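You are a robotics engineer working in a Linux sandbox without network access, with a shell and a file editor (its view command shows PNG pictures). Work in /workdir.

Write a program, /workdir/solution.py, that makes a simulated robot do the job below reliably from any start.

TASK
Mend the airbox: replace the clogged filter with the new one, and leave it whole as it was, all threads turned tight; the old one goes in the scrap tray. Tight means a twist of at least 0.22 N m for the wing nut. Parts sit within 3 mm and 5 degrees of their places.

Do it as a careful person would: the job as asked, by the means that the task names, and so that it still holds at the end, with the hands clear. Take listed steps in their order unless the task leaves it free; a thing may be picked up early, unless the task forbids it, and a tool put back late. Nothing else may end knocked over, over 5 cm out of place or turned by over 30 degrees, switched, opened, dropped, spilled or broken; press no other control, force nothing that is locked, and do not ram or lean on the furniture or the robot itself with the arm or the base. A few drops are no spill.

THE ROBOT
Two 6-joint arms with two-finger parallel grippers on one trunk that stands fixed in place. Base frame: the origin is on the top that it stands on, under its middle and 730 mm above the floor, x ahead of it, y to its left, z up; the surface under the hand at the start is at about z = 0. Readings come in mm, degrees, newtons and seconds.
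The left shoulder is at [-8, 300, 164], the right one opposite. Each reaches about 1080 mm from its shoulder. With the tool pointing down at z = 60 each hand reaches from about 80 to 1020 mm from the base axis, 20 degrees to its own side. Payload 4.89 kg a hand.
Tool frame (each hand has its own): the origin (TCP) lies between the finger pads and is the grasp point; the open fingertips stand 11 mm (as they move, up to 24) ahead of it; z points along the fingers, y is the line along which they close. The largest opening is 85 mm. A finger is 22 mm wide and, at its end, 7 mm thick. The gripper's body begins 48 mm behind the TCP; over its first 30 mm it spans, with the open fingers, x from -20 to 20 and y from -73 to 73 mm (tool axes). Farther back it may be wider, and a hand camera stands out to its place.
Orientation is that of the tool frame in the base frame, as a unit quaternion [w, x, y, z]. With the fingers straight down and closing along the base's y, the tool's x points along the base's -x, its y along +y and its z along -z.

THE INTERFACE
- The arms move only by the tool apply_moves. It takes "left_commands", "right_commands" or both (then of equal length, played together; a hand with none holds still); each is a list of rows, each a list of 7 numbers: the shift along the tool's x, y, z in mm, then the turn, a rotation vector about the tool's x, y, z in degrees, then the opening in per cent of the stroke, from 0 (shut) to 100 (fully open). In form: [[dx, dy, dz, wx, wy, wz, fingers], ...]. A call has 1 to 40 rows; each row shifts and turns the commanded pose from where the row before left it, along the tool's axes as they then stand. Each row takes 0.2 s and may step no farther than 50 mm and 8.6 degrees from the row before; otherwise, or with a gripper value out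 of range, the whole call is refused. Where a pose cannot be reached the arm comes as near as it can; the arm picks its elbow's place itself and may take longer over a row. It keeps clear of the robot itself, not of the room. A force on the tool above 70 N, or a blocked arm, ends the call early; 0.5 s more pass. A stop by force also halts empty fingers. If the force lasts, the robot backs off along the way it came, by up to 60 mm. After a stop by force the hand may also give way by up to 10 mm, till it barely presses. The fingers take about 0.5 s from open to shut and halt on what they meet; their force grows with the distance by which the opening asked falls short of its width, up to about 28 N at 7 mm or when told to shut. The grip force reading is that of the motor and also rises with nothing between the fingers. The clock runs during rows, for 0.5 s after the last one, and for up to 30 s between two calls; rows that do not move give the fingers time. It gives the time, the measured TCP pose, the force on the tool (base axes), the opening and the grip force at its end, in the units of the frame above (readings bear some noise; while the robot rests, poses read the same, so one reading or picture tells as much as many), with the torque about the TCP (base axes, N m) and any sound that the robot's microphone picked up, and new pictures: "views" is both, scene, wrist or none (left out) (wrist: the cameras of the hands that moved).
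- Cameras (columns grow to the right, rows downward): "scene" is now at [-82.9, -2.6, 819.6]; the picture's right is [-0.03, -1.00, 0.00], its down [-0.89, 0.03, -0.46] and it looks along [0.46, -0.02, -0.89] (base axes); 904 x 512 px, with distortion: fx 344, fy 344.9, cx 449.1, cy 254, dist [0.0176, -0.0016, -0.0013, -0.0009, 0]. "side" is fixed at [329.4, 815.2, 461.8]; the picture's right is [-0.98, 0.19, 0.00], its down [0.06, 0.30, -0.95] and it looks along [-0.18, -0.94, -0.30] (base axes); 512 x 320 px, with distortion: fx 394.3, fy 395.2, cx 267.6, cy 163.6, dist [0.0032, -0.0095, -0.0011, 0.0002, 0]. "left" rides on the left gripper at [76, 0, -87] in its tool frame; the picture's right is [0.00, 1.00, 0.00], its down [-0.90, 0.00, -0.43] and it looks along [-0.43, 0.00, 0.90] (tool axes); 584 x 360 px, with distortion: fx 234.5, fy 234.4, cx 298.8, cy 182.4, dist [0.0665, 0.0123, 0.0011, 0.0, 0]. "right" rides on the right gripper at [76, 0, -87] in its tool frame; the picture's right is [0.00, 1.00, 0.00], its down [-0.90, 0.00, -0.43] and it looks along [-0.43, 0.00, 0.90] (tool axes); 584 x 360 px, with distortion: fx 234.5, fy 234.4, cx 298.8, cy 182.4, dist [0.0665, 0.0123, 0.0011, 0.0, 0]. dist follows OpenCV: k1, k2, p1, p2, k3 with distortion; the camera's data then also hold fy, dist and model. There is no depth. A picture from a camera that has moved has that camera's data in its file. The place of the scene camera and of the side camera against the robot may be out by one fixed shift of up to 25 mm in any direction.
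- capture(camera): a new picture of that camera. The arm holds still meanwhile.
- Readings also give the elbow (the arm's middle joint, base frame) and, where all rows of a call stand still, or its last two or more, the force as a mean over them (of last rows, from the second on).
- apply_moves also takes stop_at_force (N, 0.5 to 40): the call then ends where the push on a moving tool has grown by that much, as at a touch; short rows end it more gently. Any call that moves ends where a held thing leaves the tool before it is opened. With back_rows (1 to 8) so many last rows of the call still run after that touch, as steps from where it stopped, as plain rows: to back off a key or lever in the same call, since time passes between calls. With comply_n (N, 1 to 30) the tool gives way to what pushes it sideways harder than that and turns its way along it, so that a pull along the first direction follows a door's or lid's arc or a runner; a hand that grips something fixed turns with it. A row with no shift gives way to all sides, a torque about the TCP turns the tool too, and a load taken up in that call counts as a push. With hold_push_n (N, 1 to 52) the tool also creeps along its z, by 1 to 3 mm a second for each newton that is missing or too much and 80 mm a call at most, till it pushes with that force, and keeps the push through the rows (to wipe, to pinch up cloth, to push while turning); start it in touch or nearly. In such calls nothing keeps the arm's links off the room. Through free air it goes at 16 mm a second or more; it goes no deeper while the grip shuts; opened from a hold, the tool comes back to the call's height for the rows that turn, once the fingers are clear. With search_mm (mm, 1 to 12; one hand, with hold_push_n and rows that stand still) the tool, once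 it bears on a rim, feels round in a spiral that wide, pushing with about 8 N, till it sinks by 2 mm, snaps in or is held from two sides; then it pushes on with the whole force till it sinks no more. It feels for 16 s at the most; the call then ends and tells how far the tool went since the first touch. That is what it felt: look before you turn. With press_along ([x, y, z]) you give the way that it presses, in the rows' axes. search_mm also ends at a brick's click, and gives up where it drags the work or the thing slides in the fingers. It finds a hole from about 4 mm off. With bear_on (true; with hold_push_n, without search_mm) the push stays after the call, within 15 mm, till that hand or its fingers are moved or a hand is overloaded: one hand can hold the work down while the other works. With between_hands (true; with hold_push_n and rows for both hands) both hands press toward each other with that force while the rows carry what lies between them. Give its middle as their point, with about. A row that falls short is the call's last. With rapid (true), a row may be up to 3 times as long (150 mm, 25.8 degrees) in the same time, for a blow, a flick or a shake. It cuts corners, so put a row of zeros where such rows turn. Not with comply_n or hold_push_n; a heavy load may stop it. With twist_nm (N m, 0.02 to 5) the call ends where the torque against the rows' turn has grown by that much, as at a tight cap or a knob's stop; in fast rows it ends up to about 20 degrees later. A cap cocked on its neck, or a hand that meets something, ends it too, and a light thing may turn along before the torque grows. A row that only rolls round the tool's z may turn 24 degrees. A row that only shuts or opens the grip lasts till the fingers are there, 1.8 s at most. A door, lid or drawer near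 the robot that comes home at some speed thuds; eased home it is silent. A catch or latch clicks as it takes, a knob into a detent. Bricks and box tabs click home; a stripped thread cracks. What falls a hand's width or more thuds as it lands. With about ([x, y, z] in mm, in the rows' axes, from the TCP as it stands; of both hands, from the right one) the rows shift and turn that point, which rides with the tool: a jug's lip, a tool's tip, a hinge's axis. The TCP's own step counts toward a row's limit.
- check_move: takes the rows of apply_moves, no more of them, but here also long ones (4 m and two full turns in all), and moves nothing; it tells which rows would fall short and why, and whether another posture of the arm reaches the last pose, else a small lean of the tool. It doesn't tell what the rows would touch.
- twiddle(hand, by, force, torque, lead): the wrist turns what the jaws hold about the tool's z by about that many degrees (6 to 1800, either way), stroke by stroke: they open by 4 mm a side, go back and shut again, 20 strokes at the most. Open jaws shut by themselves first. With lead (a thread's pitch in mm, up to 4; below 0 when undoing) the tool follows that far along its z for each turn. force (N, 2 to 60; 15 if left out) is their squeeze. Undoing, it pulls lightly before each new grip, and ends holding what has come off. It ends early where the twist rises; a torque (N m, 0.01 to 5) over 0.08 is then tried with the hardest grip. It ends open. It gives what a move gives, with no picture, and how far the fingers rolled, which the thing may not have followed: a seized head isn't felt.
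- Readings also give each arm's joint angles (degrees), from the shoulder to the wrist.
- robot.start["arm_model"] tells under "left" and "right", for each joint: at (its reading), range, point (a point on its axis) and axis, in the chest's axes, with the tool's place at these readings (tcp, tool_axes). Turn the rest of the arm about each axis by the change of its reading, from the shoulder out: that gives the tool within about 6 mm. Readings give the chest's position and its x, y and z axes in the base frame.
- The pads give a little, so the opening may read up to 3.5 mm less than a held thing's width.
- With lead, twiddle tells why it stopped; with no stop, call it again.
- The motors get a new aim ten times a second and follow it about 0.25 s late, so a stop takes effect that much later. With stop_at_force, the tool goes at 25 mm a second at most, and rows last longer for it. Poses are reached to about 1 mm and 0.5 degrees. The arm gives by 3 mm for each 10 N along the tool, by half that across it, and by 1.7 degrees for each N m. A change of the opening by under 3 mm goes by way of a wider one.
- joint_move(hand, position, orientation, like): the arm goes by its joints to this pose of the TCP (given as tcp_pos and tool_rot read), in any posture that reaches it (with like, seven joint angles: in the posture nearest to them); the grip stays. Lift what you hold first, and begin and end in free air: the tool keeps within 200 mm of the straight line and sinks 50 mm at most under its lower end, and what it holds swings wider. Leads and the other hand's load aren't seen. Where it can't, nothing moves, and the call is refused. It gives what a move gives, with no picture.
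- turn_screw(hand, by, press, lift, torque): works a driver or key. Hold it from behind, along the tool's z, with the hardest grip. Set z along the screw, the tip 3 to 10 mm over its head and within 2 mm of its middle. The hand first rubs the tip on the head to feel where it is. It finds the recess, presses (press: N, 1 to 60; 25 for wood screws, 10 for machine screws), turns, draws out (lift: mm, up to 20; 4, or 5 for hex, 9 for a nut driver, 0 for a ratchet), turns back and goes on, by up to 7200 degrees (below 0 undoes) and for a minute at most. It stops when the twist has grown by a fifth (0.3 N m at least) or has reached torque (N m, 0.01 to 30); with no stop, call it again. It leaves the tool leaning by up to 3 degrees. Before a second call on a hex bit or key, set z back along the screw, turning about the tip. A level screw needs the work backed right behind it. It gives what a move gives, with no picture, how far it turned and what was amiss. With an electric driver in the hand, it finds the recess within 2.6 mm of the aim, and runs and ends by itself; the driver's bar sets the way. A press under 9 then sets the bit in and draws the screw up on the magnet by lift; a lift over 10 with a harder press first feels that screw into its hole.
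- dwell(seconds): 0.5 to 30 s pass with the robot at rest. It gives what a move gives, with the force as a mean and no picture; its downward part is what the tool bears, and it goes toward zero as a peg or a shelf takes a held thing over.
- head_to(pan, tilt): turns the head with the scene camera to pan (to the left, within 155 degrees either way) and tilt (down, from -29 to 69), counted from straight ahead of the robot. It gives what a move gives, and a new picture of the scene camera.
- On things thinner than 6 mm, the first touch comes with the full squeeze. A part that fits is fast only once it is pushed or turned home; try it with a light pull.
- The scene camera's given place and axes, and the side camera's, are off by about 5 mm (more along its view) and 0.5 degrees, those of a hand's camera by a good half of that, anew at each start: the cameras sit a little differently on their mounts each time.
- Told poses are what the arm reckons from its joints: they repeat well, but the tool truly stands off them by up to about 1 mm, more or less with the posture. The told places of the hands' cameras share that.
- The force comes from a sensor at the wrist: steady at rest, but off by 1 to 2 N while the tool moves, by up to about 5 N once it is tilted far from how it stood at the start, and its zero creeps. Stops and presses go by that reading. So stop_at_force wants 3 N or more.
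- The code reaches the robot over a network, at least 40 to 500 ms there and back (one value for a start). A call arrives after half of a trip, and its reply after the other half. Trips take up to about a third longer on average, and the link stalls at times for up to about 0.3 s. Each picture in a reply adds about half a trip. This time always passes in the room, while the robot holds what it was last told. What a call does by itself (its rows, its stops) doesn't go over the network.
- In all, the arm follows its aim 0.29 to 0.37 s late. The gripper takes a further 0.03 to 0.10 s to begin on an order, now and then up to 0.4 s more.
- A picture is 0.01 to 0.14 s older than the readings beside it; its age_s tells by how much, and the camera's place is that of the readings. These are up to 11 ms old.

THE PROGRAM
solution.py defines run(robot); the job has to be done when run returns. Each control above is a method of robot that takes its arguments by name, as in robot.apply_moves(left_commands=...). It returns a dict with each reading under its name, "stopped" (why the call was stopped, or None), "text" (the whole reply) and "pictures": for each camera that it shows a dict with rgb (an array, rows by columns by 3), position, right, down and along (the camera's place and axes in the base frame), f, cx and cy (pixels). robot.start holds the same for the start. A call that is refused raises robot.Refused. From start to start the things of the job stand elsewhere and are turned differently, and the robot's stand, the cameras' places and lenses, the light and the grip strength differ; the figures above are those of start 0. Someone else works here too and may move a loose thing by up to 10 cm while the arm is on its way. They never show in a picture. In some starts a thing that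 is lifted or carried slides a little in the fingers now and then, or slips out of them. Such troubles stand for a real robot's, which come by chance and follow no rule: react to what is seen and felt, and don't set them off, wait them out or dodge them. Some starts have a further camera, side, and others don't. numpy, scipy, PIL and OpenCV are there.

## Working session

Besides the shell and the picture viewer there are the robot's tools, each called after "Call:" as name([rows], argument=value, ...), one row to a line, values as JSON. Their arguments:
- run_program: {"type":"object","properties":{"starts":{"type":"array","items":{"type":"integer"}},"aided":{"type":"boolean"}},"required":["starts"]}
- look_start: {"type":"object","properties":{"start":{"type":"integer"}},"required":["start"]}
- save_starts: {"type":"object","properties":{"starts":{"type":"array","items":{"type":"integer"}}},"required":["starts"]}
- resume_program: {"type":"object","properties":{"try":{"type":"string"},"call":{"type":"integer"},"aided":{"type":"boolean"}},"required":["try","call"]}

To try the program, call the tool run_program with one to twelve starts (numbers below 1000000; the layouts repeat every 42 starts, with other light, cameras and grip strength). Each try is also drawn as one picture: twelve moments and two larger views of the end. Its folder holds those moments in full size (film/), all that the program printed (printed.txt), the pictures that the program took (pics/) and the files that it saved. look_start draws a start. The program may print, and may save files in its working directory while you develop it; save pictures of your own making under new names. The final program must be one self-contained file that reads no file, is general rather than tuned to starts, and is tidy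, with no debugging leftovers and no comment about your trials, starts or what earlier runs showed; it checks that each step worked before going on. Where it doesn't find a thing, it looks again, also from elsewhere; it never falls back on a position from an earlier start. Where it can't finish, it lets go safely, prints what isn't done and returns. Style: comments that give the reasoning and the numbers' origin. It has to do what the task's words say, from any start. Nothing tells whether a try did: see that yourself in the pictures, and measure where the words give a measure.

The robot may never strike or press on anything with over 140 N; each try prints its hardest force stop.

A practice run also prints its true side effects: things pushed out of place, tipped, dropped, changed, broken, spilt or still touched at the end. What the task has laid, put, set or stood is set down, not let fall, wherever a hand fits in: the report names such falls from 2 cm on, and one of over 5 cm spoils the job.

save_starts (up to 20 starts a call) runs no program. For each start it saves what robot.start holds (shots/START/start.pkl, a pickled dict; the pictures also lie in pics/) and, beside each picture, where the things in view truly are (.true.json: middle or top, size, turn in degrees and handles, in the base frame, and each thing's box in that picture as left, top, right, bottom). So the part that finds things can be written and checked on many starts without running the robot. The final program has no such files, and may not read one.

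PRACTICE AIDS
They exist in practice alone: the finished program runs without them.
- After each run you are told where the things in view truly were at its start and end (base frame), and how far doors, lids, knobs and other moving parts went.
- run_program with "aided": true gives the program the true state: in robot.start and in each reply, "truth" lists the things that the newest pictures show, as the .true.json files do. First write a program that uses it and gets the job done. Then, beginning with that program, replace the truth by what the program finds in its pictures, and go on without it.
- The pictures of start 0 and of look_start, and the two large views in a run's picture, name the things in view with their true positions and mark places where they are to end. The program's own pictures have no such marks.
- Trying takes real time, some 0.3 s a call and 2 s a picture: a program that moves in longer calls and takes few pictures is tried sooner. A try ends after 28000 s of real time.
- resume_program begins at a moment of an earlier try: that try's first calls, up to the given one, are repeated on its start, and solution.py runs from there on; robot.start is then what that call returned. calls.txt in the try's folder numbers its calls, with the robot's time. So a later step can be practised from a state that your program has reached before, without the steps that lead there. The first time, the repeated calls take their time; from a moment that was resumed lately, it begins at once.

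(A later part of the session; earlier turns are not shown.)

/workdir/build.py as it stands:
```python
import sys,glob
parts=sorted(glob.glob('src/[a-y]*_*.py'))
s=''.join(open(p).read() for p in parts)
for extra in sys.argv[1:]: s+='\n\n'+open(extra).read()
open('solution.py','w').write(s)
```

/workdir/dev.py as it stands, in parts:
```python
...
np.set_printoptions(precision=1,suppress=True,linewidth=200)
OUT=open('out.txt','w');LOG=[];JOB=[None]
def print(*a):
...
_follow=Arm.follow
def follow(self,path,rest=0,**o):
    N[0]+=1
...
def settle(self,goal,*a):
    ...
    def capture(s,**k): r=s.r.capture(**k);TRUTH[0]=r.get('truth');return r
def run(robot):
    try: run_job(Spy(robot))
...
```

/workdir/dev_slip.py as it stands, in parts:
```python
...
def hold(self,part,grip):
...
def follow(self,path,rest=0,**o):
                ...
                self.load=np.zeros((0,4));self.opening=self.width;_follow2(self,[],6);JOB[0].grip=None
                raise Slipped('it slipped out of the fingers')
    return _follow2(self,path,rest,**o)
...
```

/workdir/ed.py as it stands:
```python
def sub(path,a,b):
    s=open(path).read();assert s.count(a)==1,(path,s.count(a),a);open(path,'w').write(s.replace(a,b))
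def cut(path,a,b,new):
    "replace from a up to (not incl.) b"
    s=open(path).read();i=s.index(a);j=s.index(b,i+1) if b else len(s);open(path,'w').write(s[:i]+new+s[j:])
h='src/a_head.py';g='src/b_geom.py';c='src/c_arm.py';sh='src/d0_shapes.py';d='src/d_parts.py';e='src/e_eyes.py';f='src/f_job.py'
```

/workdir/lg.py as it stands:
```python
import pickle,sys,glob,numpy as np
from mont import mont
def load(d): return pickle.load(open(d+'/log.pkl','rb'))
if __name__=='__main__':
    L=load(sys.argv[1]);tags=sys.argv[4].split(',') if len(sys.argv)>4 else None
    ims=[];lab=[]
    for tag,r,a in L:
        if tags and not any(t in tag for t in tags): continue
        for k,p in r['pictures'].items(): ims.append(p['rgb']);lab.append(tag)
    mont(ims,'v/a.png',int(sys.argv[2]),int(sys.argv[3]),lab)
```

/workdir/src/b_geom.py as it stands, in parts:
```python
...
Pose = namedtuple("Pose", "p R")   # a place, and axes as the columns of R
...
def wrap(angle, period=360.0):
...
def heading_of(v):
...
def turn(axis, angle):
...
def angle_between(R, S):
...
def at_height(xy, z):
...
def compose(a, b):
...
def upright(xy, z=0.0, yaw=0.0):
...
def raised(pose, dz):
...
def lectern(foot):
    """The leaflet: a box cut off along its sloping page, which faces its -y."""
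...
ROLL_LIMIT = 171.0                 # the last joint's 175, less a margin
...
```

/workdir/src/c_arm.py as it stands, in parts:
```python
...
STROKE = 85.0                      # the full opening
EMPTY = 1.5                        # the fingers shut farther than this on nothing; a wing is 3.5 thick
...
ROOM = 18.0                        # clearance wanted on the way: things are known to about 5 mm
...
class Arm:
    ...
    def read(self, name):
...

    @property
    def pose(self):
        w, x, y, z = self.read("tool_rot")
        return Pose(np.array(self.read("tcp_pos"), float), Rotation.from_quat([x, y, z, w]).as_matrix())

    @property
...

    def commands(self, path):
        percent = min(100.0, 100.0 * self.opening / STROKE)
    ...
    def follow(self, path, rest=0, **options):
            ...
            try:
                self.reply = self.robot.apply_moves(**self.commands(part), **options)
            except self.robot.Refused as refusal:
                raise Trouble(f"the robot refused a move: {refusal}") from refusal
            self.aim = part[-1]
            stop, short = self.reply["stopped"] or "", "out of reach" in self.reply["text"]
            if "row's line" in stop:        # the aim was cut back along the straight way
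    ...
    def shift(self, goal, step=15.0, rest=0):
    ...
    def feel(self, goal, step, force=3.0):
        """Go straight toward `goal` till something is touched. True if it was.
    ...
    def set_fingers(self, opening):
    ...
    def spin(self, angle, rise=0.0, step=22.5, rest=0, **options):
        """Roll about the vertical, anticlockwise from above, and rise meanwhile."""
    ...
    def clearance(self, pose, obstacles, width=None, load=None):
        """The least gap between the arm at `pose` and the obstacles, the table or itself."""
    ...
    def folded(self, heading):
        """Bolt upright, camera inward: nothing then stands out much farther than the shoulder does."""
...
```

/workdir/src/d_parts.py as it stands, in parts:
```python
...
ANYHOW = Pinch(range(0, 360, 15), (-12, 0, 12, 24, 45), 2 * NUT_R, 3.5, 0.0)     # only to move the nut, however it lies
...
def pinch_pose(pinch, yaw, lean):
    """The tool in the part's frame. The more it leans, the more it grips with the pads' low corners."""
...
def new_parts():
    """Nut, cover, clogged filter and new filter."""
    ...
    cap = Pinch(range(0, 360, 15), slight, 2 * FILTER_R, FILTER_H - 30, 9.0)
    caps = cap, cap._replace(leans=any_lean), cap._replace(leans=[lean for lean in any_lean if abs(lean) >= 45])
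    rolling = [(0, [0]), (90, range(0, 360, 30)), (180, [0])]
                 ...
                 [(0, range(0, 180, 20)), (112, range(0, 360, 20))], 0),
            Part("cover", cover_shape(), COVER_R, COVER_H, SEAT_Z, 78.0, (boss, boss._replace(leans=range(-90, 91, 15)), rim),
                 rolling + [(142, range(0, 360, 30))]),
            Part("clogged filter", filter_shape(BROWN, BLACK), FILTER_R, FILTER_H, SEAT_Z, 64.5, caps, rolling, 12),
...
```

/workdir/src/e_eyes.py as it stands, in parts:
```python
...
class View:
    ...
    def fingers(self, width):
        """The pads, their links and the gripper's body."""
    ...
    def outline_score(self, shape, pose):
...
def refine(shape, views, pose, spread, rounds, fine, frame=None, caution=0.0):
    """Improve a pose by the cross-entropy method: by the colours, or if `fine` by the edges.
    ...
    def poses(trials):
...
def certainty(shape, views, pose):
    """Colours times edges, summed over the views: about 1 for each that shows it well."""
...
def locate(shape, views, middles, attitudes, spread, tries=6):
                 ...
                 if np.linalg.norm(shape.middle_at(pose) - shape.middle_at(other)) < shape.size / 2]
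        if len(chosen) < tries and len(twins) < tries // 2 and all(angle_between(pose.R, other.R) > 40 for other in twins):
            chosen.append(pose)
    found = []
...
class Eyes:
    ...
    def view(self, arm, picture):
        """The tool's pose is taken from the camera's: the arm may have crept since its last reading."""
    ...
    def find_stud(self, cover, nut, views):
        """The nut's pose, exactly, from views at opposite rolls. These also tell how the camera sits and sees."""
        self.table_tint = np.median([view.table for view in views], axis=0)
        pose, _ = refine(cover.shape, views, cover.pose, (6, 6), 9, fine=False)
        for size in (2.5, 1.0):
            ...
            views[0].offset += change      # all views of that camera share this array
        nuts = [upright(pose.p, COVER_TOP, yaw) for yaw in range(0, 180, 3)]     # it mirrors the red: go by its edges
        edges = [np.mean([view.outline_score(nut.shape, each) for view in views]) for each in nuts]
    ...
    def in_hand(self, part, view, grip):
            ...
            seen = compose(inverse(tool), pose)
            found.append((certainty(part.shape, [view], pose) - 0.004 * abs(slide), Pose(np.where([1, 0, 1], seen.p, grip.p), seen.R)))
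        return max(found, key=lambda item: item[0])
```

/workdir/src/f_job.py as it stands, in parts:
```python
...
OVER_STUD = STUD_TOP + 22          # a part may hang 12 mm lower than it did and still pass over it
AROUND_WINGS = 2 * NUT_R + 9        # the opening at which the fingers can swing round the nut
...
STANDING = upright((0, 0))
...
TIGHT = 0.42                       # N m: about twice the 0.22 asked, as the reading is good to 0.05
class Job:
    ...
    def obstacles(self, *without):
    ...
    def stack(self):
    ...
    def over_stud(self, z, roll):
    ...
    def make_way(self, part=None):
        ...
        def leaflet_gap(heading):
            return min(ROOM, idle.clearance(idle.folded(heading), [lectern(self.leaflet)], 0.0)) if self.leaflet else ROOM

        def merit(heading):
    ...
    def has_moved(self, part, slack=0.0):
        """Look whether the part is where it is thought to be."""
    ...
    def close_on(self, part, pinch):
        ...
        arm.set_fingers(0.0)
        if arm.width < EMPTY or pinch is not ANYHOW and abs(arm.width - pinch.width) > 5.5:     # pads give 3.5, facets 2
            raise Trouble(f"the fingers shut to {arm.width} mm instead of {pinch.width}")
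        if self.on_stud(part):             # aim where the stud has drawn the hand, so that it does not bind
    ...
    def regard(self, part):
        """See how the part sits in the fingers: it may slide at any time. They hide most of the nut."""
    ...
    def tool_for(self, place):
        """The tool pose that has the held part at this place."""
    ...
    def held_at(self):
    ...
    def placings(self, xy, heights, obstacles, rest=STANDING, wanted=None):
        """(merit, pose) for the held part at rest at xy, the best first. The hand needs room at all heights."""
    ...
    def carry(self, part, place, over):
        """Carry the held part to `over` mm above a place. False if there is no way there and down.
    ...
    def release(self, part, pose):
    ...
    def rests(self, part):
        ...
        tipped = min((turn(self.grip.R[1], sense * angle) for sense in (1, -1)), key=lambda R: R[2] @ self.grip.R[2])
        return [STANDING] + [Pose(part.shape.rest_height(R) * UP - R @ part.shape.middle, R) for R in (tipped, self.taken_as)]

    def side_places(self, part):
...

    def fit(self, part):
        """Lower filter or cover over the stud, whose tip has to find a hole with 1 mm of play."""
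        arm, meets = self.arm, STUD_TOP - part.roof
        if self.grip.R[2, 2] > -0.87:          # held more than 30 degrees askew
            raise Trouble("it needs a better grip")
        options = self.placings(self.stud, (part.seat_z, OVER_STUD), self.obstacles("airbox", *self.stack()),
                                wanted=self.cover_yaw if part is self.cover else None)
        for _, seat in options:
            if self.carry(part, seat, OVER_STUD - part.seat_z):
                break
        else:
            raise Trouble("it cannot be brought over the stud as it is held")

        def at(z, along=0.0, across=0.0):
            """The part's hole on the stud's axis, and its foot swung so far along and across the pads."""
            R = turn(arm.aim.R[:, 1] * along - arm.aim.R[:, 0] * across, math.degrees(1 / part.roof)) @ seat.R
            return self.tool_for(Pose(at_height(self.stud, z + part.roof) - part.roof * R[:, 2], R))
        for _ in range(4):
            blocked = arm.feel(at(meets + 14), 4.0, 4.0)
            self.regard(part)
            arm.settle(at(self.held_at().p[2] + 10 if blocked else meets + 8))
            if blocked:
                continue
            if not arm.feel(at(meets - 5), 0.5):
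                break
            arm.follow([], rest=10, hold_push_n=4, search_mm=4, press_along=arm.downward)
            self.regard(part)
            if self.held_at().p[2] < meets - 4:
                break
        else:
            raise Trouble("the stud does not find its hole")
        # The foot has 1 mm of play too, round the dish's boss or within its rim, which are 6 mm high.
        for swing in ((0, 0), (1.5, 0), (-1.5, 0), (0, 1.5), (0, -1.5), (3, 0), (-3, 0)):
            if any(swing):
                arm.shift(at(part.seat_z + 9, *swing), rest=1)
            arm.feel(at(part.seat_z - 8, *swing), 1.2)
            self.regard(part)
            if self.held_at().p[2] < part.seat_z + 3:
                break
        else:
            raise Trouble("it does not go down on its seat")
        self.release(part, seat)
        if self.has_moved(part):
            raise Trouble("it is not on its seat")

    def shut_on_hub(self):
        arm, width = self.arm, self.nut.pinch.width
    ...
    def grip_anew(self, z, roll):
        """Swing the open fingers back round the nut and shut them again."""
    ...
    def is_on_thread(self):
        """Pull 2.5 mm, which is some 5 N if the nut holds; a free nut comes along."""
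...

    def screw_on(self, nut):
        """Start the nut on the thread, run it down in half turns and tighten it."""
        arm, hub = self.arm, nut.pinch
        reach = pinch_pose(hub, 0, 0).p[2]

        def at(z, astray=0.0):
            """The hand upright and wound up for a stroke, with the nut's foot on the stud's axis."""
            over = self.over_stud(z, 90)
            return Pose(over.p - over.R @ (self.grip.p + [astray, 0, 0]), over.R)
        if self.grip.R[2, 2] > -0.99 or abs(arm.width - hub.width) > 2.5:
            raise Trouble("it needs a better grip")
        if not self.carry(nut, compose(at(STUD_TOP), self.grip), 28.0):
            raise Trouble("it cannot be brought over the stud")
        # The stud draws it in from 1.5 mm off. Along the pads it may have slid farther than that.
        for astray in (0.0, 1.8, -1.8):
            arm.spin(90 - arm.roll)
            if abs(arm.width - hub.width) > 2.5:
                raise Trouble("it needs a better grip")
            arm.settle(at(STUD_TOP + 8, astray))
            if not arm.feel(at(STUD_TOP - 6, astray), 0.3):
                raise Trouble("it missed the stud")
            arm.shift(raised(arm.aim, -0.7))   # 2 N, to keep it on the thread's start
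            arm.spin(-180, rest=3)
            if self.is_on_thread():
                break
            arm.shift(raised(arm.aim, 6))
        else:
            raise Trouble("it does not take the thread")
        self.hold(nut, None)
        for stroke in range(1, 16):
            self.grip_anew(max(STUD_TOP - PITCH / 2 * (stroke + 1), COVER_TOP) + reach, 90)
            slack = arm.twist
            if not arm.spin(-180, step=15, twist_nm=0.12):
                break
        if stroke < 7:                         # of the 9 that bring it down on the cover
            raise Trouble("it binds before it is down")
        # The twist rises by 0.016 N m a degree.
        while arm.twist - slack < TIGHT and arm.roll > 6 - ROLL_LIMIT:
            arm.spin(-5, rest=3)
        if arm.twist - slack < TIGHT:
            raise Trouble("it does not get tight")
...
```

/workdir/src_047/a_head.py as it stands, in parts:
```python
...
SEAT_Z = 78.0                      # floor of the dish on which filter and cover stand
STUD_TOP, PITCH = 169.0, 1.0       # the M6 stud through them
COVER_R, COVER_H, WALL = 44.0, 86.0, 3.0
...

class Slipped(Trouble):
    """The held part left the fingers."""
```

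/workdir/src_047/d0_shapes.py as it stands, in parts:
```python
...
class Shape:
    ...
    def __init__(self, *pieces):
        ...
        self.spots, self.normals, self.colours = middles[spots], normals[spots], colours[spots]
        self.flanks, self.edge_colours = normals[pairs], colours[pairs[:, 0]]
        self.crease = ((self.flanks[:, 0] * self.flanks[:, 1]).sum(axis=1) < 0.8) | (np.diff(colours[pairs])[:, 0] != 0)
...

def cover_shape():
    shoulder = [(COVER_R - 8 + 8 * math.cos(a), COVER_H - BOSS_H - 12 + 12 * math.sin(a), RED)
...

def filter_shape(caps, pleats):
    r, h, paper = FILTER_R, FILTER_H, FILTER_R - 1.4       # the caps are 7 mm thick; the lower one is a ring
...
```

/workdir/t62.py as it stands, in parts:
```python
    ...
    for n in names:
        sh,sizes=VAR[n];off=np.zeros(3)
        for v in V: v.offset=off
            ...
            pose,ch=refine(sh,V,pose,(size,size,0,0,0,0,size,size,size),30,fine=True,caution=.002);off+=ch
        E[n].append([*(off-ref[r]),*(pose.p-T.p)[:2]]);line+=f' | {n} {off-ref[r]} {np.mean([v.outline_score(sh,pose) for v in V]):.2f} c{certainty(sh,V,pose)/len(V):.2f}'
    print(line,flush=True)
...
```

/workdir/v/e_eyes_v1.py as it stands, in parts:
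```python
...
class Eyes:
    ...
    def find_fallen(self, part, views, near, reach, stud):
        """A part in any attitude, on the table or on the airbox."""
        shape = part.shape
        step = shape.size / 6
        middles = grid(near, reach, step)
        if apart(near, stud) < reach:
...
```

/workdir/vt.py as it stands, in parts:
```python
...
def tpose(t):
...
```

```bash
cd /workdir && python3 - <<'EOF'
s=open('t62.py').read()
a=s.index("        sh,sizes=VAR[n];off");b=s.index("        E[n].append")
s=s[:a]+'''        sh,sizes=VAR[n];off=np.zeros(3);t0=time.process_time()
        for v in V: v.offset=off
        rough,_=refine(SH['cover'],V,upright(T.p+[3,-3,0],78),(6,6),9,fine=False);fits=[]
        for g in (-4,0,4):
            off[:]=g*(V[0].tool.R.T@V[0].axes[:,2]);pose=rough
            for size in sizes:
                pose,ch=refine(sh,V,pose,(size,size,0,0,0,0,size,size,size),30,fine=True,caution=.002);off+=ch
            fits.append((np.mean([v.outline_score(sh,pose) for v in V]),pose,off.copy()))
        _,pose,off[:]=max(fits,key=lambda f:f[0]);line+=' '+str(np.array([f[0] for f in fits]))+f' {time.process_time()-t0:.1f}s'
'''+s[b:]
open('t63.py','w').write(s)
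EOF
(OMP_NUM_THREADS=1 timeout 570 python3 t63.py 0 asm,top > o0.txt &  OMP_NUM_THREADS=1 timeout 570 python3 t63.py 1 asm,top > o1.txt; wait); cat o0.txt o1.txt
```

```text
049_start81 [1.43 1.43 1.43] 0.8s | asm [ 0.58  0.47 -0.44] 1.43 c0.31 [1.59 1.59 1.59] 0.6s | top [-0.13  0.33  1.  ] 1.59 c0.84
049_start121 [1.25 1.25 1.25] 0.8s | asm [-0.05 -0.01  0.81] 1.25 c0.36 [1.36 1.36 1.36] 0.6s | top [-0.54 -0.2   1.47] 1.36 c0.80
049_start111 [1.35 1.36 1.35] 0.8s | asm [-0.24  0.55  0.54] 1.36 c0.29 [1.51 1.51 1.51] 0.6s | top [-0.53  0.48  1.37] 1.51 c0.74
049_start109 [1.23 1.23 1.23] 0.8s | asm [0.33 0.17 0.09] 1.23 c0.24 [1.35 1.34 1.34] 0.6s | top [-0.18  0.16  1.04] 1.35 c0.61
049_start107 [1.35 1.35 1.35] 0.8s | asm [-0.61  0.03 -0.23] 1.35 c0.23 [1.48 1.48 1.48] 0.6s | top [-1.22 -0.11  0.76] 1.48 c0.59
049_start105 [1.35 1.35 1.35] 0.8s | asm [ 0.66  0.47 -0.63] 1.35 c0.28 [1.5 1.5 1.5] 0.6s | top [0.   0.44 0.47] 1.50 c0.74
048_start9 [1.39 1.39 1.38] 0.8s | asm [-0.56  0.33  0.32] 1.39 c0.26 [1.57 1.57 1.57] 0.6s | top [-1.05  0.16  1.16] 1.57 c0.74
048_start4 [1.44 1.44 1.44] 0.9s | asm [0.18 0.51 0.45] 1.44 c0.28 [1.59 1.59 1.59] 0.6s | top [-0.3   0.47  1.14] 1.59 c0.75
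048_start37 [1.34 1.34 1.34] 0.8s | asm [-0.38  0.58 -0.38] 1.34 c0.39 [1.47 1.47 1.47] 0.6s | top [-0.85  0.51  0.44] 1.47 c0.85
048_start25 [1.43 1.43 1.43] 0.9s | asm [-1.07  0.81  0.72] 1.43 c0.28 [1.58 1.58 1.58] 0.7s | top [-1.23  0.76  1.26] 1.58 c0.74
048_start2 [1.39 1.39 1.39] 0.9s | asm [ 0.65 -0.42 -0.09] 1.39 c0.15 [1.55 1.55 1.55] 0.7s | top [ 0.13 -0.38  0.7 ] 1.55 c0.56
048_start11 [1.49 1.49 1.49] 0.8s | asm [ 1.25  0.03 -0.43] 1.49 c0.27 [1.69 1.69 1.69] 0.6s | top [0.59 0.07 0.66] 1.69 c0.81
047_start6 [1.24 1.24 1.24] 0.8s | asm [ 0.21 -1.31 -0.15] 1.24 c0.23 [1.35 1.35 1.35] 0.6s | top [-0.23 -1.26  0.5 ] 1.35 c0.57
047_start3 [1.29 1.29 1.29] 0.8s | asm [-0.51 -0.66  0.56] 1.29 c0.23 [1.41 1.41 1.41] 0.6s | top [-1.04 -0.73  1.53] 1.41 c0.64
047_start18 [1.31 1.31 1.31] 0.8s | asm [-0.6  -0.19  0.05] 1.31 c0.13 [1.49 1.49 1.49] 0.6s | top [-1.19 -0.16  1.29] 1.49 c0.56
047_start10 [1.28 1.24 1.27] 0.8s | asm [0.18 1.24 0.09] 1.28 c0.19 [1.41 1.41 1.41] 0.6s | top [-0.43  1.28  1.08] 1.41 c0.54
041_start8 [1.37 1.37 1.37] 0.8s | asm [0.53 0.28 0.22] 1.37 c0.18 [1.55 1.55 1.55] 0.6s | top [0.13 0.25 0.91] 1.55 c0.58
041_start103 [1.14 1.14 1.24] 0.8s | asm [ 0.56  0.29 -1.39] 1.24 c0.21 [1.37 1.37 1.37] 0.6s | top [-0.06  0.33  0.17] 1.37 c0.59
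041_start100 [1.36 1.36 1.36] 0.8s | asm [ 0.13 -0.37 -0.05] 1.36 c0.08 [1.55 1.55 1.55] 0.6s | top [-0.55 -0.46  0.81] 1.55 c0.51
034_start70 [1.21 1.21 1.21] 0.8s | asm [-1.08 -0.39  0.79] 1.21 c0.26 [1.14 1.14 1.3 ] 0.6s | top [-1.52 -0.49  1.43] 1.30 c0.66
034_start53 [1.3  1.31 1.31] 0.8s | asm [-0.07  0.25 -0.52] 1.31 c0.11 [1.47 1.47 1.47] 0.6s | top [-0.64  0.25  0.55] 1.47 c0.50
034_start49 [1.42 1.42 1.42] 0.8s | asm [ 0.34 -0.22  0.01] 1.42 c0.23 [1.59 1.59 1.59] 0.6s | top [-0.26 -0.16  1.11] 1.59 c0.71
034_start46 [1.25 1.25 1.25] 0.8s | asm [ 0.04  0.2  -0.36] 1.25 c0.24 [1.4 1.4 1.4] 0.6s | top [-0.62  0.29  0.68] 1.40 c0.66
asm mean [ 0.02  0.12 -0.    0.11  0.07] sd [0.57 0.53 0.52 0.47 0.51] max [1.25 1.31 1.39 0.92 0.91]
top mean [-0.51  0.08  0.94  0.13  0.14] sd [0.52 0.52 0.37 0.46 0.46] max [1.52 1.28 1.53 0.93 1.02]
049_start16 [1.34 1.26 1.33] 0.8s | asm [ 0.47 -0.59  0.27] 1.34 c0.23 [1.51 1.51 1.51] 0.6s | top [-0.28 -0.41  1.49] 1.51 c0.65
049_start112 [1.18 1.28 1.3 ] 0.8s | asm [-0.35 -0.14  1.19] 1.30 c0.18 [1.46 1.47 1.47] 0.6s | top [-0.67 -0.49  1.19] 1.47 c0.58
049_start110 [1.41 1.41 1.41] 0.8s | asm [0.26 1.09 0.47] 1.41 c0.22 [1.6 1.6 1.6] 0.6s | top [-0.13  0.96  1.26] 1.60 c0.68
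049_start108 [1.26 1.26 1.26] 0.8s | asm [0.94 0.16 0.39] 1.26 c0.21 [1.39 1.39 1.39] 0.6s | top [0.36 0.14 1.18] 1.39 c0.58
049_start106 [1.56 1.56 1.56] 0.8s | asm [ 0.71 -0.09  0.36] 1.56 c0.24 [1.78 1.78 1.78] 0.6s | top [ 0.24 -0.11  1.25] 1.78 c0.79
049_start102 [1.21 1.3  1.21] 0.8s | asm [ 0.62  0.53 -1.32] 1.30 c0.21 [1.47 1.47 1.47] 0.7s | top [-0.31  0.29  0.72] 1.47 c0.60
048_start41 [1.38 1.38 1.38] 0.8s | asm [-0.36  0.63  0.13] 1.38 c0.10 [1.55 1.55 1.55] 0.7s | top [-0.9   0.54  1.07] 1.55 c0.50
048_start39 [1.43 1.43 1.43] 0.8s | asm [0.58 0.43 1.01] 1.43 c0.34 [1.57 1.57 1.58] 0.7s | top [0.02 0.22 1.72] 1.58 c0.76
048_start27 [1.46 1.46 1.46] 0.9s | asm [0.11 0.28 0.16] 1.46 c0.25 [1.66 1.66 1.66] 0.7s | top [-0.41  0.35  1.1 ] 1.66 c0.78
048_start23 [1.31 1.31 1.31] 0.8s | asm [ 0.24 -0.23  0.18] 1.31 c0.21 [1.3 1.3 1.3] 0.7s | top [-3.03 -0.27  4.39] 1.30 c0.50
048_start13 [1.19 1.2  1.19] 0.8s | asm [ 0.71  0.48 -0.18] 1.20 c0.18 [1.33 1.33 1.33] 0.7s | top [0.12 0.37 0.6 ] 1.33 c0.53
048_start1 [1.39 1.39 1.39] 0.8s | asm [ 0.87  0.56 -0.48] 1.39 c0.25 [1.62 1.62 1.62] 0.6s | top [0.13 0.6  0.64] 1.62 c0.73
047_start38 [1.4 1.4 1.4] 0.8s | asm [-0.62 -0.14  0.37] 1.40 c0.15 [1.55 1.55 1.55] 0.6s | top [-1.13 -0.24  1.29] 1.55 c0.56
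047_start21 [1.39 1.39 1.39] 0.8s | asm [ 0.17  0.26 -0.46] 1.39 c0.23 [1.56 1.56 1.56] 0.6s | top [-0.35  0.19  0.66] 1.56 c0.69
047_start17 [1.34 1.34 1.34] 0.8s | asm [-0.45  0.35 -0.07] 1.34 c0.38 [1.48 1.48 1.48] 0.6s | top [-0.89  0.4   0.74] 1.48 c0.82
046_start0 [1.13 1.14 1.14] 0.8s | asm [ 0.69  0.35 -0.42] 1.14 c0.19 [1.24 1.24 1.24] 0.6s | top [0.12 0.52 0.64] 1.24 c0.52
041_start104 [1.44 1.44 1.44] 0.8s | asm [ 1.26 -0.19 -0.08] 1.44 c0.14 [1.62 1.62 1.62] 0.6s | top [ 0.68 -0.14  0.86] 1.62 c0.55
041_start101 [1.2 1.2 1.2] 0.8s | asm [0.12 0.24 0.27] 1.20 c0.32 [1.29 1.29 1.29] 0.6s | top [-0.42  0.19  1.06] 1.29 c0.76
034_start79 [1.37 1.37 1.37] 0.8s | asm [ 0.68 -1.14  0.38] 1.37 c0.40 [1.47 1.47 1.47] 0.6s | top [ 0.05 -1.31  1.21] 1.47 c0.85
034_start59 [1.39 1.39 1.39] 0.8s | asm [-0.17 -0.51  0.89] 1.39 c0.40 [1.51 1.53 1.53] 0.6s | top [-0.75 -0.51  1.69] 1.53 c0.90
034_start52 [1.26 1.26 1.26] 0.8s | asm [ 1.74 -0.46 -0.33] 1.26 c0.16 [1.42 1.42 1.42] 0.6s | top [ 1.05 -0.54  0.93] 1.42 c0.59
034_start47 [1.39 1.39 1.39] 0.8s | asm [-0.28 -1.03  0.1 ] 1.39 c0.22 [1.53 1.53 1.53] 0.6s | top [-0.9  -0.98  0.9 ] 1.53 c0.63
033_start20 [1.51 1.51 1.51] 0.8s | asm [-0.83  0.04  1.11] 1.51 c0.35 [1.72 1.72 1.72] 0.6s | top [-1.18 -0.1   1.75] 1.72 c0.84
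asm mean [0.31 0.04 0.17 0.06 0.  ] sd [0.62 0.53 0.56 0.56 0.55] max [1.74 1.14 1.32 1.15 1.1 ]
top mean [-0.37 -0.01  1.23  0.09  0.1 ] sd [0.79 0.52 0.76 0.56 0.53] max [3.03 1.31 4.39 1.07 1.07]
```

```bash
cd /workdir && cp -r src src_049 && python3 - <<'EOF'
from ed import *
cut(sh,"def cover_shape():","def filter_shape",'''def cover_shape(in_dish=False):
    """On the airbox its foot is hidden in the dish, whose edges show instead."""
    r = COVER_R - 0.3
    foot = ([(0, -4, BLACK), (DISH_R, -4, BLACK), (DISH_R, DISH_H, BLACK), (r, DISH_H, RED)] if in_dish
            else [(0, 0, RED), (r, 0, RED)])
    shoulder = [(COVER_R - 8 + 8 * math.cos(a), COVER_H - BOSS_H - 12 + 12 * math.sin(a), RED)
                for a in np.linspace(0, math.pi / 2, 6)]
    return Shape(lathe([*foot, *shoulder, (BOSS_R, COVER_H - BOSS_H, RED), (BOSS_R, COVER_H - 0.6, RED),
                        (HOLE_R, COVER_H - 0.3, BLACK), (0, COVER_H, BLACK)], 6))


''')
sub(h,"STUD_TOP, PITCH =","DISH_R, DISH_H = 47.7, 6.3         # its rim\nSTUD_TOP, PITCH =")
cut(e,"        pose, _ = refine(cover.shape, views, cover.pose, (6, 6), 9, fine=False)","        nuts = [upright(",'''        rough, _ = refine(cover.shape, views, cover.pose, (6, 6), 9, fine=False)
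        shape, offset, fits = cover_shape(in_dish=True), views[0].offset, []     # the views share that array
        for depth in range(-6, 7, 3):      # along the line of sight, one rim can be taken for the next
            pose, offset[:] = rough, depth * views[0].axes[:, 2] @ views[0].tool.R
            for size in (2.5, 1.0):
                pose, change = refine(shape, views, pose, (size, size, 0, 0, 0, 0, size, size, size), 30,
                                      fine=True, caution=0.002)
                offset += change
            fits.append((sum(view.outline_score(shape, pose) for view in views), pose, offset.copy()))
        _, pose, offset[:] = max(fits, key=lambda fit: fit[0])
''')
sub(f,'''        if self.has_moved(part):
            raise Trouble("it is not on its seat")
''','''        if self.has_moved(part) and part.pose.p[2] > part.seat_z:
            raise Trouble("it is not on its seat")
        part.pose = seat
''')
EOF
cat > t64.py <<'EOF'
from vt import *
import sys
ref=pickle.load(open('refoff.pkl','rb'))
E=[]
for r in sorted(ref)[int(sys.argv[1])::2]:
    L=load(r);ix=[i for i,e in enumerate(L) if e[0]=='look_twice/survey']
    if len(ix)<2: continue
    T=tpose(truth_of(L[ix[0]],'cover'));off=np.zeros(3);V=[view_of(L[i],off) for i in ix]
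    P=new_parts();P[1].pose=upright(T.p+[-3,3,0],78)
    try: n=EY.find_stud(P[1],P[0],V)
    except Trouble as t: print(r,t);continue
    tn=truth_of(L[ix[0]],'wing nut')
    E.append([*(off-ref[r]),*(n.p-T.p)[:2],wrap(heading_of(n.R[:,0])-tn['yaw'],180) if tn else 0])
    if np.abs(E[-1][:3]).max()>1.4: print(r,np.array(E[-1]))
a=np.array(E);print('mean',a.mean(0),'sd',a.std(0),'max',np.abs(a).max(0))
EOF
(OMP_NUM_THREADS=1 timeout 570 python3 t64.py 0 > o0.txt &  OMP_NUM_THREADS=1 timeout 570 python3 t64.py 1 > o1.txt; wait); cat o0.txt o1.txt; ls runs/049_start16; grep -v '^  ' runs/049_start16/out.txt
```

```text
mean [-0.01  0.18  0.13  0.14  0.1  -0.  ] sd [0.51 0.45 0.41 0.45 0.46 0.  ] max [1.25 1.09 0.91 0.95 1.   0.  ]
runs/034_start52 [ 1.66 -0.49 -0.21 -0.63  0.67  0.  ]
runs/041_start102 [-0.19  0.38 -1.74  0.38 -0.24  0.  ]
mean [ 0.15 -0.04  0.16  0.04 -0.02 -0.  ] sd [0.6  0.56 0.58 0.57 0.48 0.  ] max [1.66 1.32 1.74 1.09 1.09 0.  ]
calls.txt
film
film.png
log.pkl
out.txt
pics
printed.txt
set.pkl
solution.py
new filter: it slipped out of the fingers
cover: it slipped out of the fingers
wing nut: it slipped out of the fingers
The airbox is mended.
```

View /workdir/runs/049_start16/film.png

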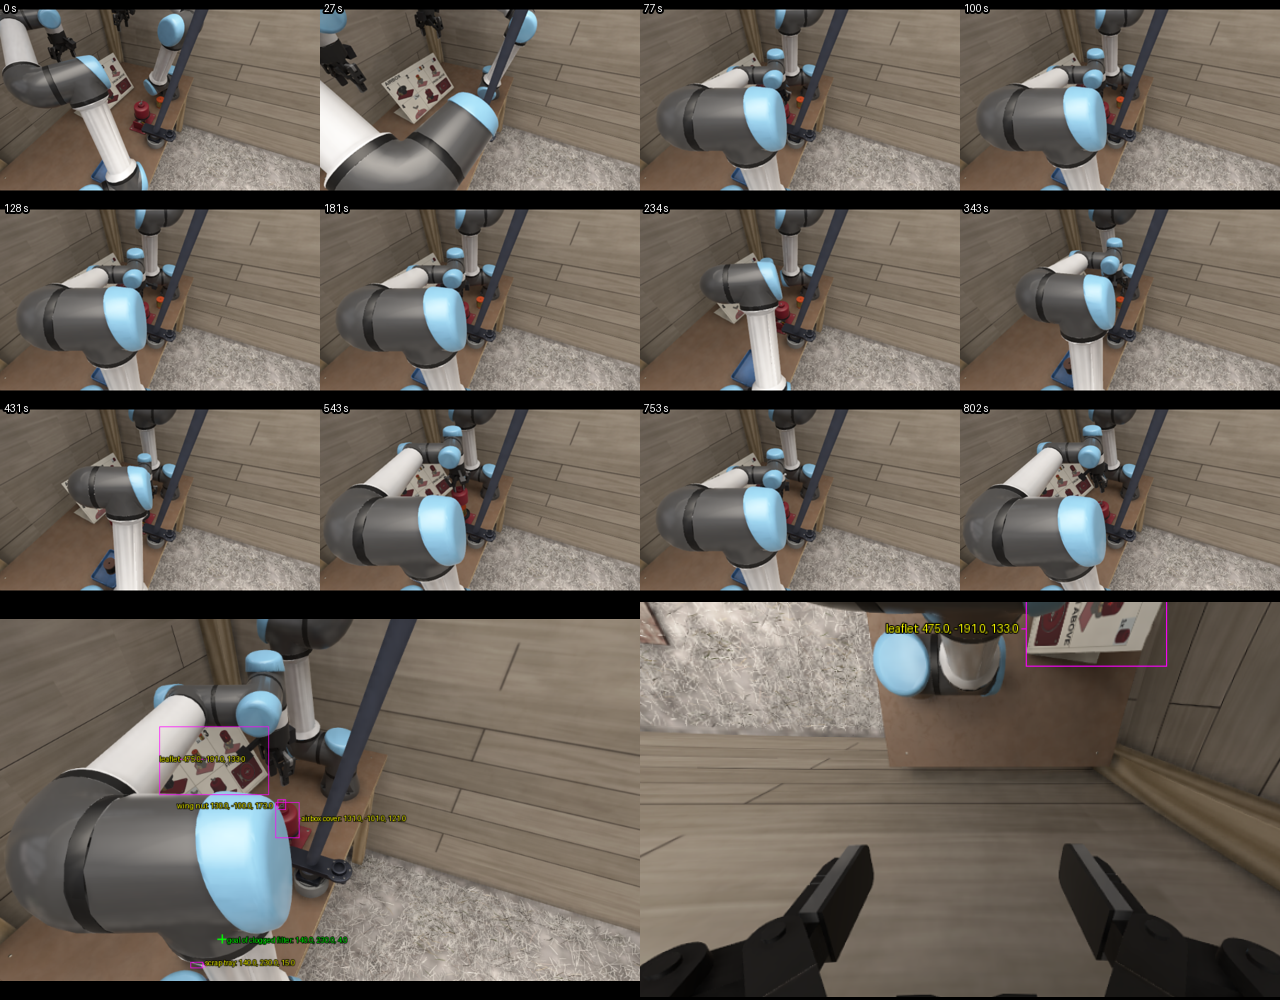

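```bash
cd /workdir && python3 build.py && cat > lint.py <<'EOF'
import ast,re,collections
s=open('solution.py').read();t=ast.parse(s)
words=collections.Counter()
for n in ast.walk(t):
    if isinstance(n,ast.Name) and isinstance(n.ctx,ast.Load): words[n.id]+=1
    if isinstance(n,ast.Attribute) and isinstance(n.ctx,ast.Load): words[n.attr]+=1
for n in ast.walk(t):
    if isinstance(n,(ast.FunctionDef,ast.ClassDef)) and not words[n.name] and n.name[:2]!='__': print('unused def',n.name)
    if isinstance(n,ast.Name) and isinstance(n.ctx,ast.Store) and not words[n.id] and n.id!='_': print('unused name',n.id,n.lineno)
    if isinstance(n,ast.Attribute) and isinstance(n.ctx,ast.Store) and not words[n.attr]: print('unused attr',n.attr)
    if isinstance(n,ast.alias) and not words[n.asname or n.name]: print('unused import',n.name)
    if isinstance(n,ast.FunctionDef):
        loads={m.id for m in ast.walk(n) if isinstance(m,ast.Name) and isinstance(m.ctx,ast.Load)}
        for m in ast.walk(n):
            if isinstance(m,ast.Name) and isinstance(m.ctx,ast.Store) and m.id not in loads and m.id!='_': print('unused local',n.name,m.id)
        for a in n.args.args:
            if a.arg not in loads and a.arg!='self': print('unused arg',n.name,a.arg)
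        if n.end_lineno-n.lineno>40: print('long',n.name,n.end_lineno-n.lineno)
for i,l in enumerate(s.split('\n'),1):
    if len(l)>120: print('wide',i,len(l),l.strip()[:60])
for m in re.finditer(r'\n{4,}',s): print('blank run at',s[:m.start()].count('\n'))
print(s.count('\n'),'lines')
EOF
python3 lint.py
```

```text
unused def run
long fit 44
long screw_on 43
unused attr edge_colours
wide 647 126 Part("cover", cover_shape(), COVER_R, COVER_H, SEAT_Z, 78.0,
wide 881 123 if len(chosen) < tries and len(twins) < tries // 2 and all(a
wide 1025 135 found.append((certainty(part.shape, [view], pose) - 0.004 * 
wide 1163 122 return min(ROOM, idle.clearance(idle.folded(heading), [lecte
wide 1360 121 if arm.width < EMPTY or pinch is not ANYHOW and abs(arm.widt
wide 1453 126 return [STANDING] + [Pose(part.shape.rest_height(R) * UP - R
blank run at 469
1668 lines
```

```bash
cd /workdir && grep -n "Slipped\|\.force" dev*.py | head; python3 - <<'EOF'
from ed import *
sub(h,'''class Slipped(Trouble):
    """The held part left the fingers."""


''','')
sub(c,'raise Slipped(','raise Trouble(')
sub(c,'''    @property
    def force(self):
        return np.array(self.reply.get(f"{self.side}_mean force") or self.read("wrist_force"), float)

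''','')
cut(c,'    def commands(self, path):','    def follow(','''    def order(self, control, path, **options):
        """Hand poses to one of the robot's controls, as rows."""
        percent = min(100.0, 100.0 * self.opening / STROKE)
        rows = [[*(a.R.T @ (b.p - a.p)), *Rotation.from_matrix(a.R.T @ b.R).as_rotvec(degrees=True), percent]
                for a, b in zip([self.aim, *path], path)]
        try:
            return control(**{f"{self.side}_commands": np.round(rows, 4).tolist()}, **options)
        except self.robot.Refused as refusal:
            raise Trouble(f"the robot refused a move: {refusal}") from refusal

    def accepts(self, path):
        """Whether the robot's own guard would let the arm through these poses."""
        sample = path[::-math.ceil(len(path) / 40)][::-1]
        return "fall short" not in self.order(self.robot.check_move, sample)["text"]

''')
sub(c,'''            try:
                self.reply = self.robot.apply_moves(**self.commands(part), **options)
            except self.robot.Refused as refusal:
                raise Trouble(f"the robot refused a move: {refusal}") from refusal
''','''            self.reply = self.order(self.robot.apply_moves, part, **options)
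''')
sub(sh,"self.flanks, self.edge_colours = normals[pairs], colours[pairs[:, 0]]","self.flanks = normals[pairs]")
sub(d,'''    caps = cap, cap._replace(leans=any_lean)''','''    knobs = boss, boss._replace(leans=range(-90, 91, 15)), rim
    caps = cap, cap._replace(leans=any_lean)''')
sub(d,'''SEAT_Z, 78.0, (boss, boss._replace(leans=range(-90, 91, 15)), rim),
                 rolling''','''SEAT_Z, 78.0, knobs,
                 rolling''')
sub(e,'''        if len(chosen) < tries and len(twins) < tries // 2 and all(angle_between(pose.R, other.R) > 40 for other in twins):
''','''        novel = all(angle_between(pose.R, other.R) > 40 for other in twins)
        if novel and len(chosen) < tries and len(twins) < tries // 2:
''')
sub(e,'''            found.append((certainty(part.shape, [view], pose) - 0.004 * abs(slide), Pose(np.where([1, 0, 1], seen.p, grip.p), seen.R)))
''','''            found.append((certainty(part.shape, [view], pose) - 0.004 * abs(slide),
                          Pose(np.array([seen.p[0], grip.p[1], seen.p[2]]), seen.R)))
''')
sub(f,'''            return min(ROOM, idle.clearance(idle.folded(heading), [lectern(self.leaflet)], 0.0)) if self.leaflet else ROOM
''','''            if not self.leaflet:
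                return ROOM
            return min(ROOM, idle.clearance(idle.folded(heading), [lectern(self.leaflet)], 0.0))
''')
sub(f,'''        if arm.width < EMPTY or pinch is not ANYHOW and abs(arm.width - pinch.width) > 5.5:     # pads give 3.5, facets 2
''','''        misfit = abs(arm.width - pinch.width) > 5.5        # the pads give 3.5 mm, and facets take 2 more
        if arm.width < EMPTY or misfit and pinch is not ANYHOW:
''')
sub(f,'''        return [STANDING] + [Pose(part.shape.rest_height(R) * UP - R @ part.shape.middle, R) for R in (tipped, self.taken_as)]
''','''        shape = part.shape
        return [STANDING] + [Pose(shape.rest_height(R) * UP - R @ shape.middle, R) for R in (tipped, self.taken_as)]
''')
cut(f,'    def fit(self, part):','    def shut_on_hub(self):','''    def fit(self, part):
        """Put filter or cover over the stud and onto its seat."""
        if self.grip.R[2, 2] > -0.87:          # held more than 30 degrees askew
            raise Trouble("it needs a better grip")
        options = self.placings(self.stud, (part.seat_z, OVER_STUD), self.obstacles("airbox", *self.stack()),
                                wanted=self.cover_yaw if part is self.cover else None)
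        for _, seat in options:
            if self.carry(part, seat, OVER_STUD - part.seat_z):
                break
        else:
            raise Trouble("it cannot be brought over the stud as it is held")
        self.find_hole(part, seat)
        self.find_seat(part, seat)
        self.release(part, seat)
        if self.has_moved(part) and part.pose.p[2] > part.seat_z:
            raise Trouble("it is not on its seat")
        part.pose = seat

    def threaded(self, part, seat, z, along=0.0, across=0.0):
        """The tool pose with the part's hole on the stud's axis, and its foot swung along and across the pads."""
        x, y, _ = self.arm.aim.R.T
        R = turn(y * along - x * across, math.degrees(1 / part.roof)) @ seat.R
        return self.tool_for(Pose(at_height(self.stud, z + part.roof) - part.roof * R[:, 2], R))

    def find_hole(self, part, seat):
        """Lower the part till the stud's tip is in its hole, which has 1 mm of play."""
        arm, meets = self.arm, STUD_TOP - part.roof
        for _ in range(4):
            blocked = arm.feel(self.threaded(part, seat, meets + 14), 4.0, 4.0)
            self.regard(part)
            arm.settle(self.threaded(part, seat, self.held_at().p[2] + 10 if blocked else meets + 8))
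            if blocked:
                continue
            if not arm.feel(self.threaded(part, seat, meets - 5), 0.5):
                return
            arm.follow([], rest=10, hold_push_n=4, search_mm=4, press_along=arm.downward)
            self.regard(part)
            if self.held_at().p[2] < meets - 4:
                return
        raise Trouble("the stud does not find its hole")

    def find_seat(self, part, seat):
        """The foot has 1 mm of play too, round the dish's boss or within its rim, which are 6 mm high."""
        arm = self.arm
        for swing in ((0, 0), (1.5, 0), (-1.5, 0), (0, 1.5), (0, -1.5), (3, 0), (-3, 0)):
            if any(swing):
                arm.shift(self.threaded(part, seat, part.seat_z + 9, *swing), rest=1)
            arm.feel(self.threaded(part, seat, part.seat_z - 8, *swing), 1.2)
            self.regard(part)
            if self.held_at().p[2] < part.seat_z + 3:
                return
        raise Trouble("it does not go down on its seat")

''')
cut(f,'    def screw_on(self, nut):','def run(robot):','''    def screw_on(self, nut):
        """Start the nut on the thread, run it down in half turns and tighten it."""
        arm, reach = self.arm, pinch_pose(nut.pinch, 0, 0).p[2]
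        self.start_thread(nut)
        self.hold(nut, None)
        for stroke in range(1, 16):
            self.grip_anew(max(STUD_TOP - PITCH / 2 * (stroke + 1), COVER_TOP) + reach, 90)
            slack = arm.twist
            if not arm.spin(-180, step=15, twist_nm=0.12):
                break
        if stroke < 7:                         # of the 9 that bring it down on the cover
            raise Trouble("it binds before it is down")
        # The twist rises by 0.016 N m a degree.
        while arm.twist - slack < TIGHT and arm.roll > 6 - ROLL_LIMIT:
            arm.spin(-5, rest=3)
        if arm.twist - slack < TIGHT:
            raise Trouble("it does not get tight")
        print(f"The wing nut is tightened to {arm.twist - slack:.2f} N m.")
        arm.set_fingers(AROUND_WINGS)
        arm.shift(raised(arm.aim, 100))
        nut.pose = upright(self.stud, nut.seat_z)

    def start_thread(self, nut):
        """Set the held nut on the stud's tip and give it half a turn."""
        arm = self.arm

        def at(z, astray=0.0):
            """The hand upright and wound up for a stroke, with the nut's foot on the stud's axis."""
            over = self.over_stud(z, 90)
            return Pose(over.p - over.R @ (self.grip.p + [astray, 0, 0]), over.R)

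        def check_grip():
            if self.grip.R[2, 2] > -0.99 or abs(arm.width - nut.pinch.width) > 2.5:      # askew, or off its hub
                raise Trouble("it needs a better grip")
        check_grip()
        if not self.carry(nut, compose(at(STUD_TOP), self.grip), 28.0):
            raise Trouble("it cannot be brought over the stud")
        # The stud draws it in from 1.5 mm off. Along the pads it may have slid farther than that.
        for astray in (0.0, 1.8, -1.8):
            arm.spin(90 - arm.roll)
            check_grip()
            arm.settle(at(STUD_TOP + 8, astray))
            if not arm.feel(at(STUD_TOP - 6, astray), 0.3):
                raise Trouble("it missed the stud")
            arm.shift(raised(arm.aim, -0.7))   # 2 N, to keep it on the thread's start
            arm.spin(-180, rest=3)
            if self.is_on_thread():
                return
            arm.shift(raised(arm.aim, 6))
        raise Trouble("it does not take the thread")


''')
import re,glob
for p in sorted(glob.glob('src/*.py')):
    s=open(p).read().strip('\n')+'\n'
    if p!=f: s+='\n\n'
    open(p,'w').write(s)
s=open('dev.py').read()
s=s.replace("OUT=open(","Arm.force=property(lambda self: np.array(self.reply.get(f'{self.side}_mean force') or self.read('wrist_force'),float))\nOUT=open(",1)
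open('dev.py','w').write(s)
EOF
python3 build.py && python3 lint.py && python3 -c "import solution" && cat dev_slip.py
```

```text
dev.py:24:                    print('  ',arm and arm.reply['t'],f'#{len(LOG)-1}',name,*[_f(x) for x in a],'->',_f(r),'' if cls is Eyes or not arm else f"@{_f(arm.pose)} w{arm.width} r{arm.roll:.0f} F{arm.force} T{arm.twist}")
dev_slip.py:27:                raise Slipped('it slipped out of the fingers')
unused def run
1679 lines
# natural-like forced slips: open the fingers U(2,14) s after a grip
import random
SL=dict(T=None,n=0,rnd=None,part=None)
_hold=Job.hold
def hold(self,part,grip):
    if SL['rnd'] is None: SL['rnd']=random.Random(SEED+int(self.eyes.overview[0].picture['rgb'].sum()))
    r=SL['rnd']
    if grip is not None and self.grip is None and SL['n']<MOST and r.random()<CHANCE[self.parts.index(part)]:
        SL['T']=self.arm.reply['t']+r.uniform(*WHEN);SL['part']=part
    if grip is None: SL['T']=None
    _hold(self,part,grip)
Job.hold=hold
_follow2=Arm.follow
def follow(self,path,rest=0,**o):
    path=list(path)
    if SL['T'] and len(self.load) and path and 'hold_push_n' not in o:
        t=self.reply['t']+.5;a=self.aim
        for k,b in enumerate(path[:36]):
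            t+=max(.2,np.linalg.norm(b.p-a.p)/25 if 'stop_at_force' in o else 0);a=b
            if t>SL['T']:
                part=path[:k+3];rows=self.commands(part);key=next(iter(rows))
                for row in rows[key][k:]: row[6]=min(100,(self.width+14)/.85)
                self.reply=self.robot.apply_moves(**rows,**o);self.aim=self.pose if self.reply['stopped'] else part[-1]
                SL['T']=None;SL['n']+=1
                print('FORCED',SL['part'].name,_f(JOB[0].held_at()))
                self.load=np.zeros((0,4));self.opening=self.width;_follow2(self,[],6);JOB[0].grip=None
                raise Slipped('it slipped out of the fingers')
    return _follow2(self,path,rest,**o)
Arm.follow=follow
```

```bash
cd /workdir && python3 - <<'EOF'
from ed import *
sub('dev_slip.py',"rows=self.commands(part);","rows=self.order(lambda **k:k,part);")
sub('dev_slip.py',"raise Slipped(","raise Trouble(")
EOF
cp solution.py final_050.py
```

```text
(no output)
```

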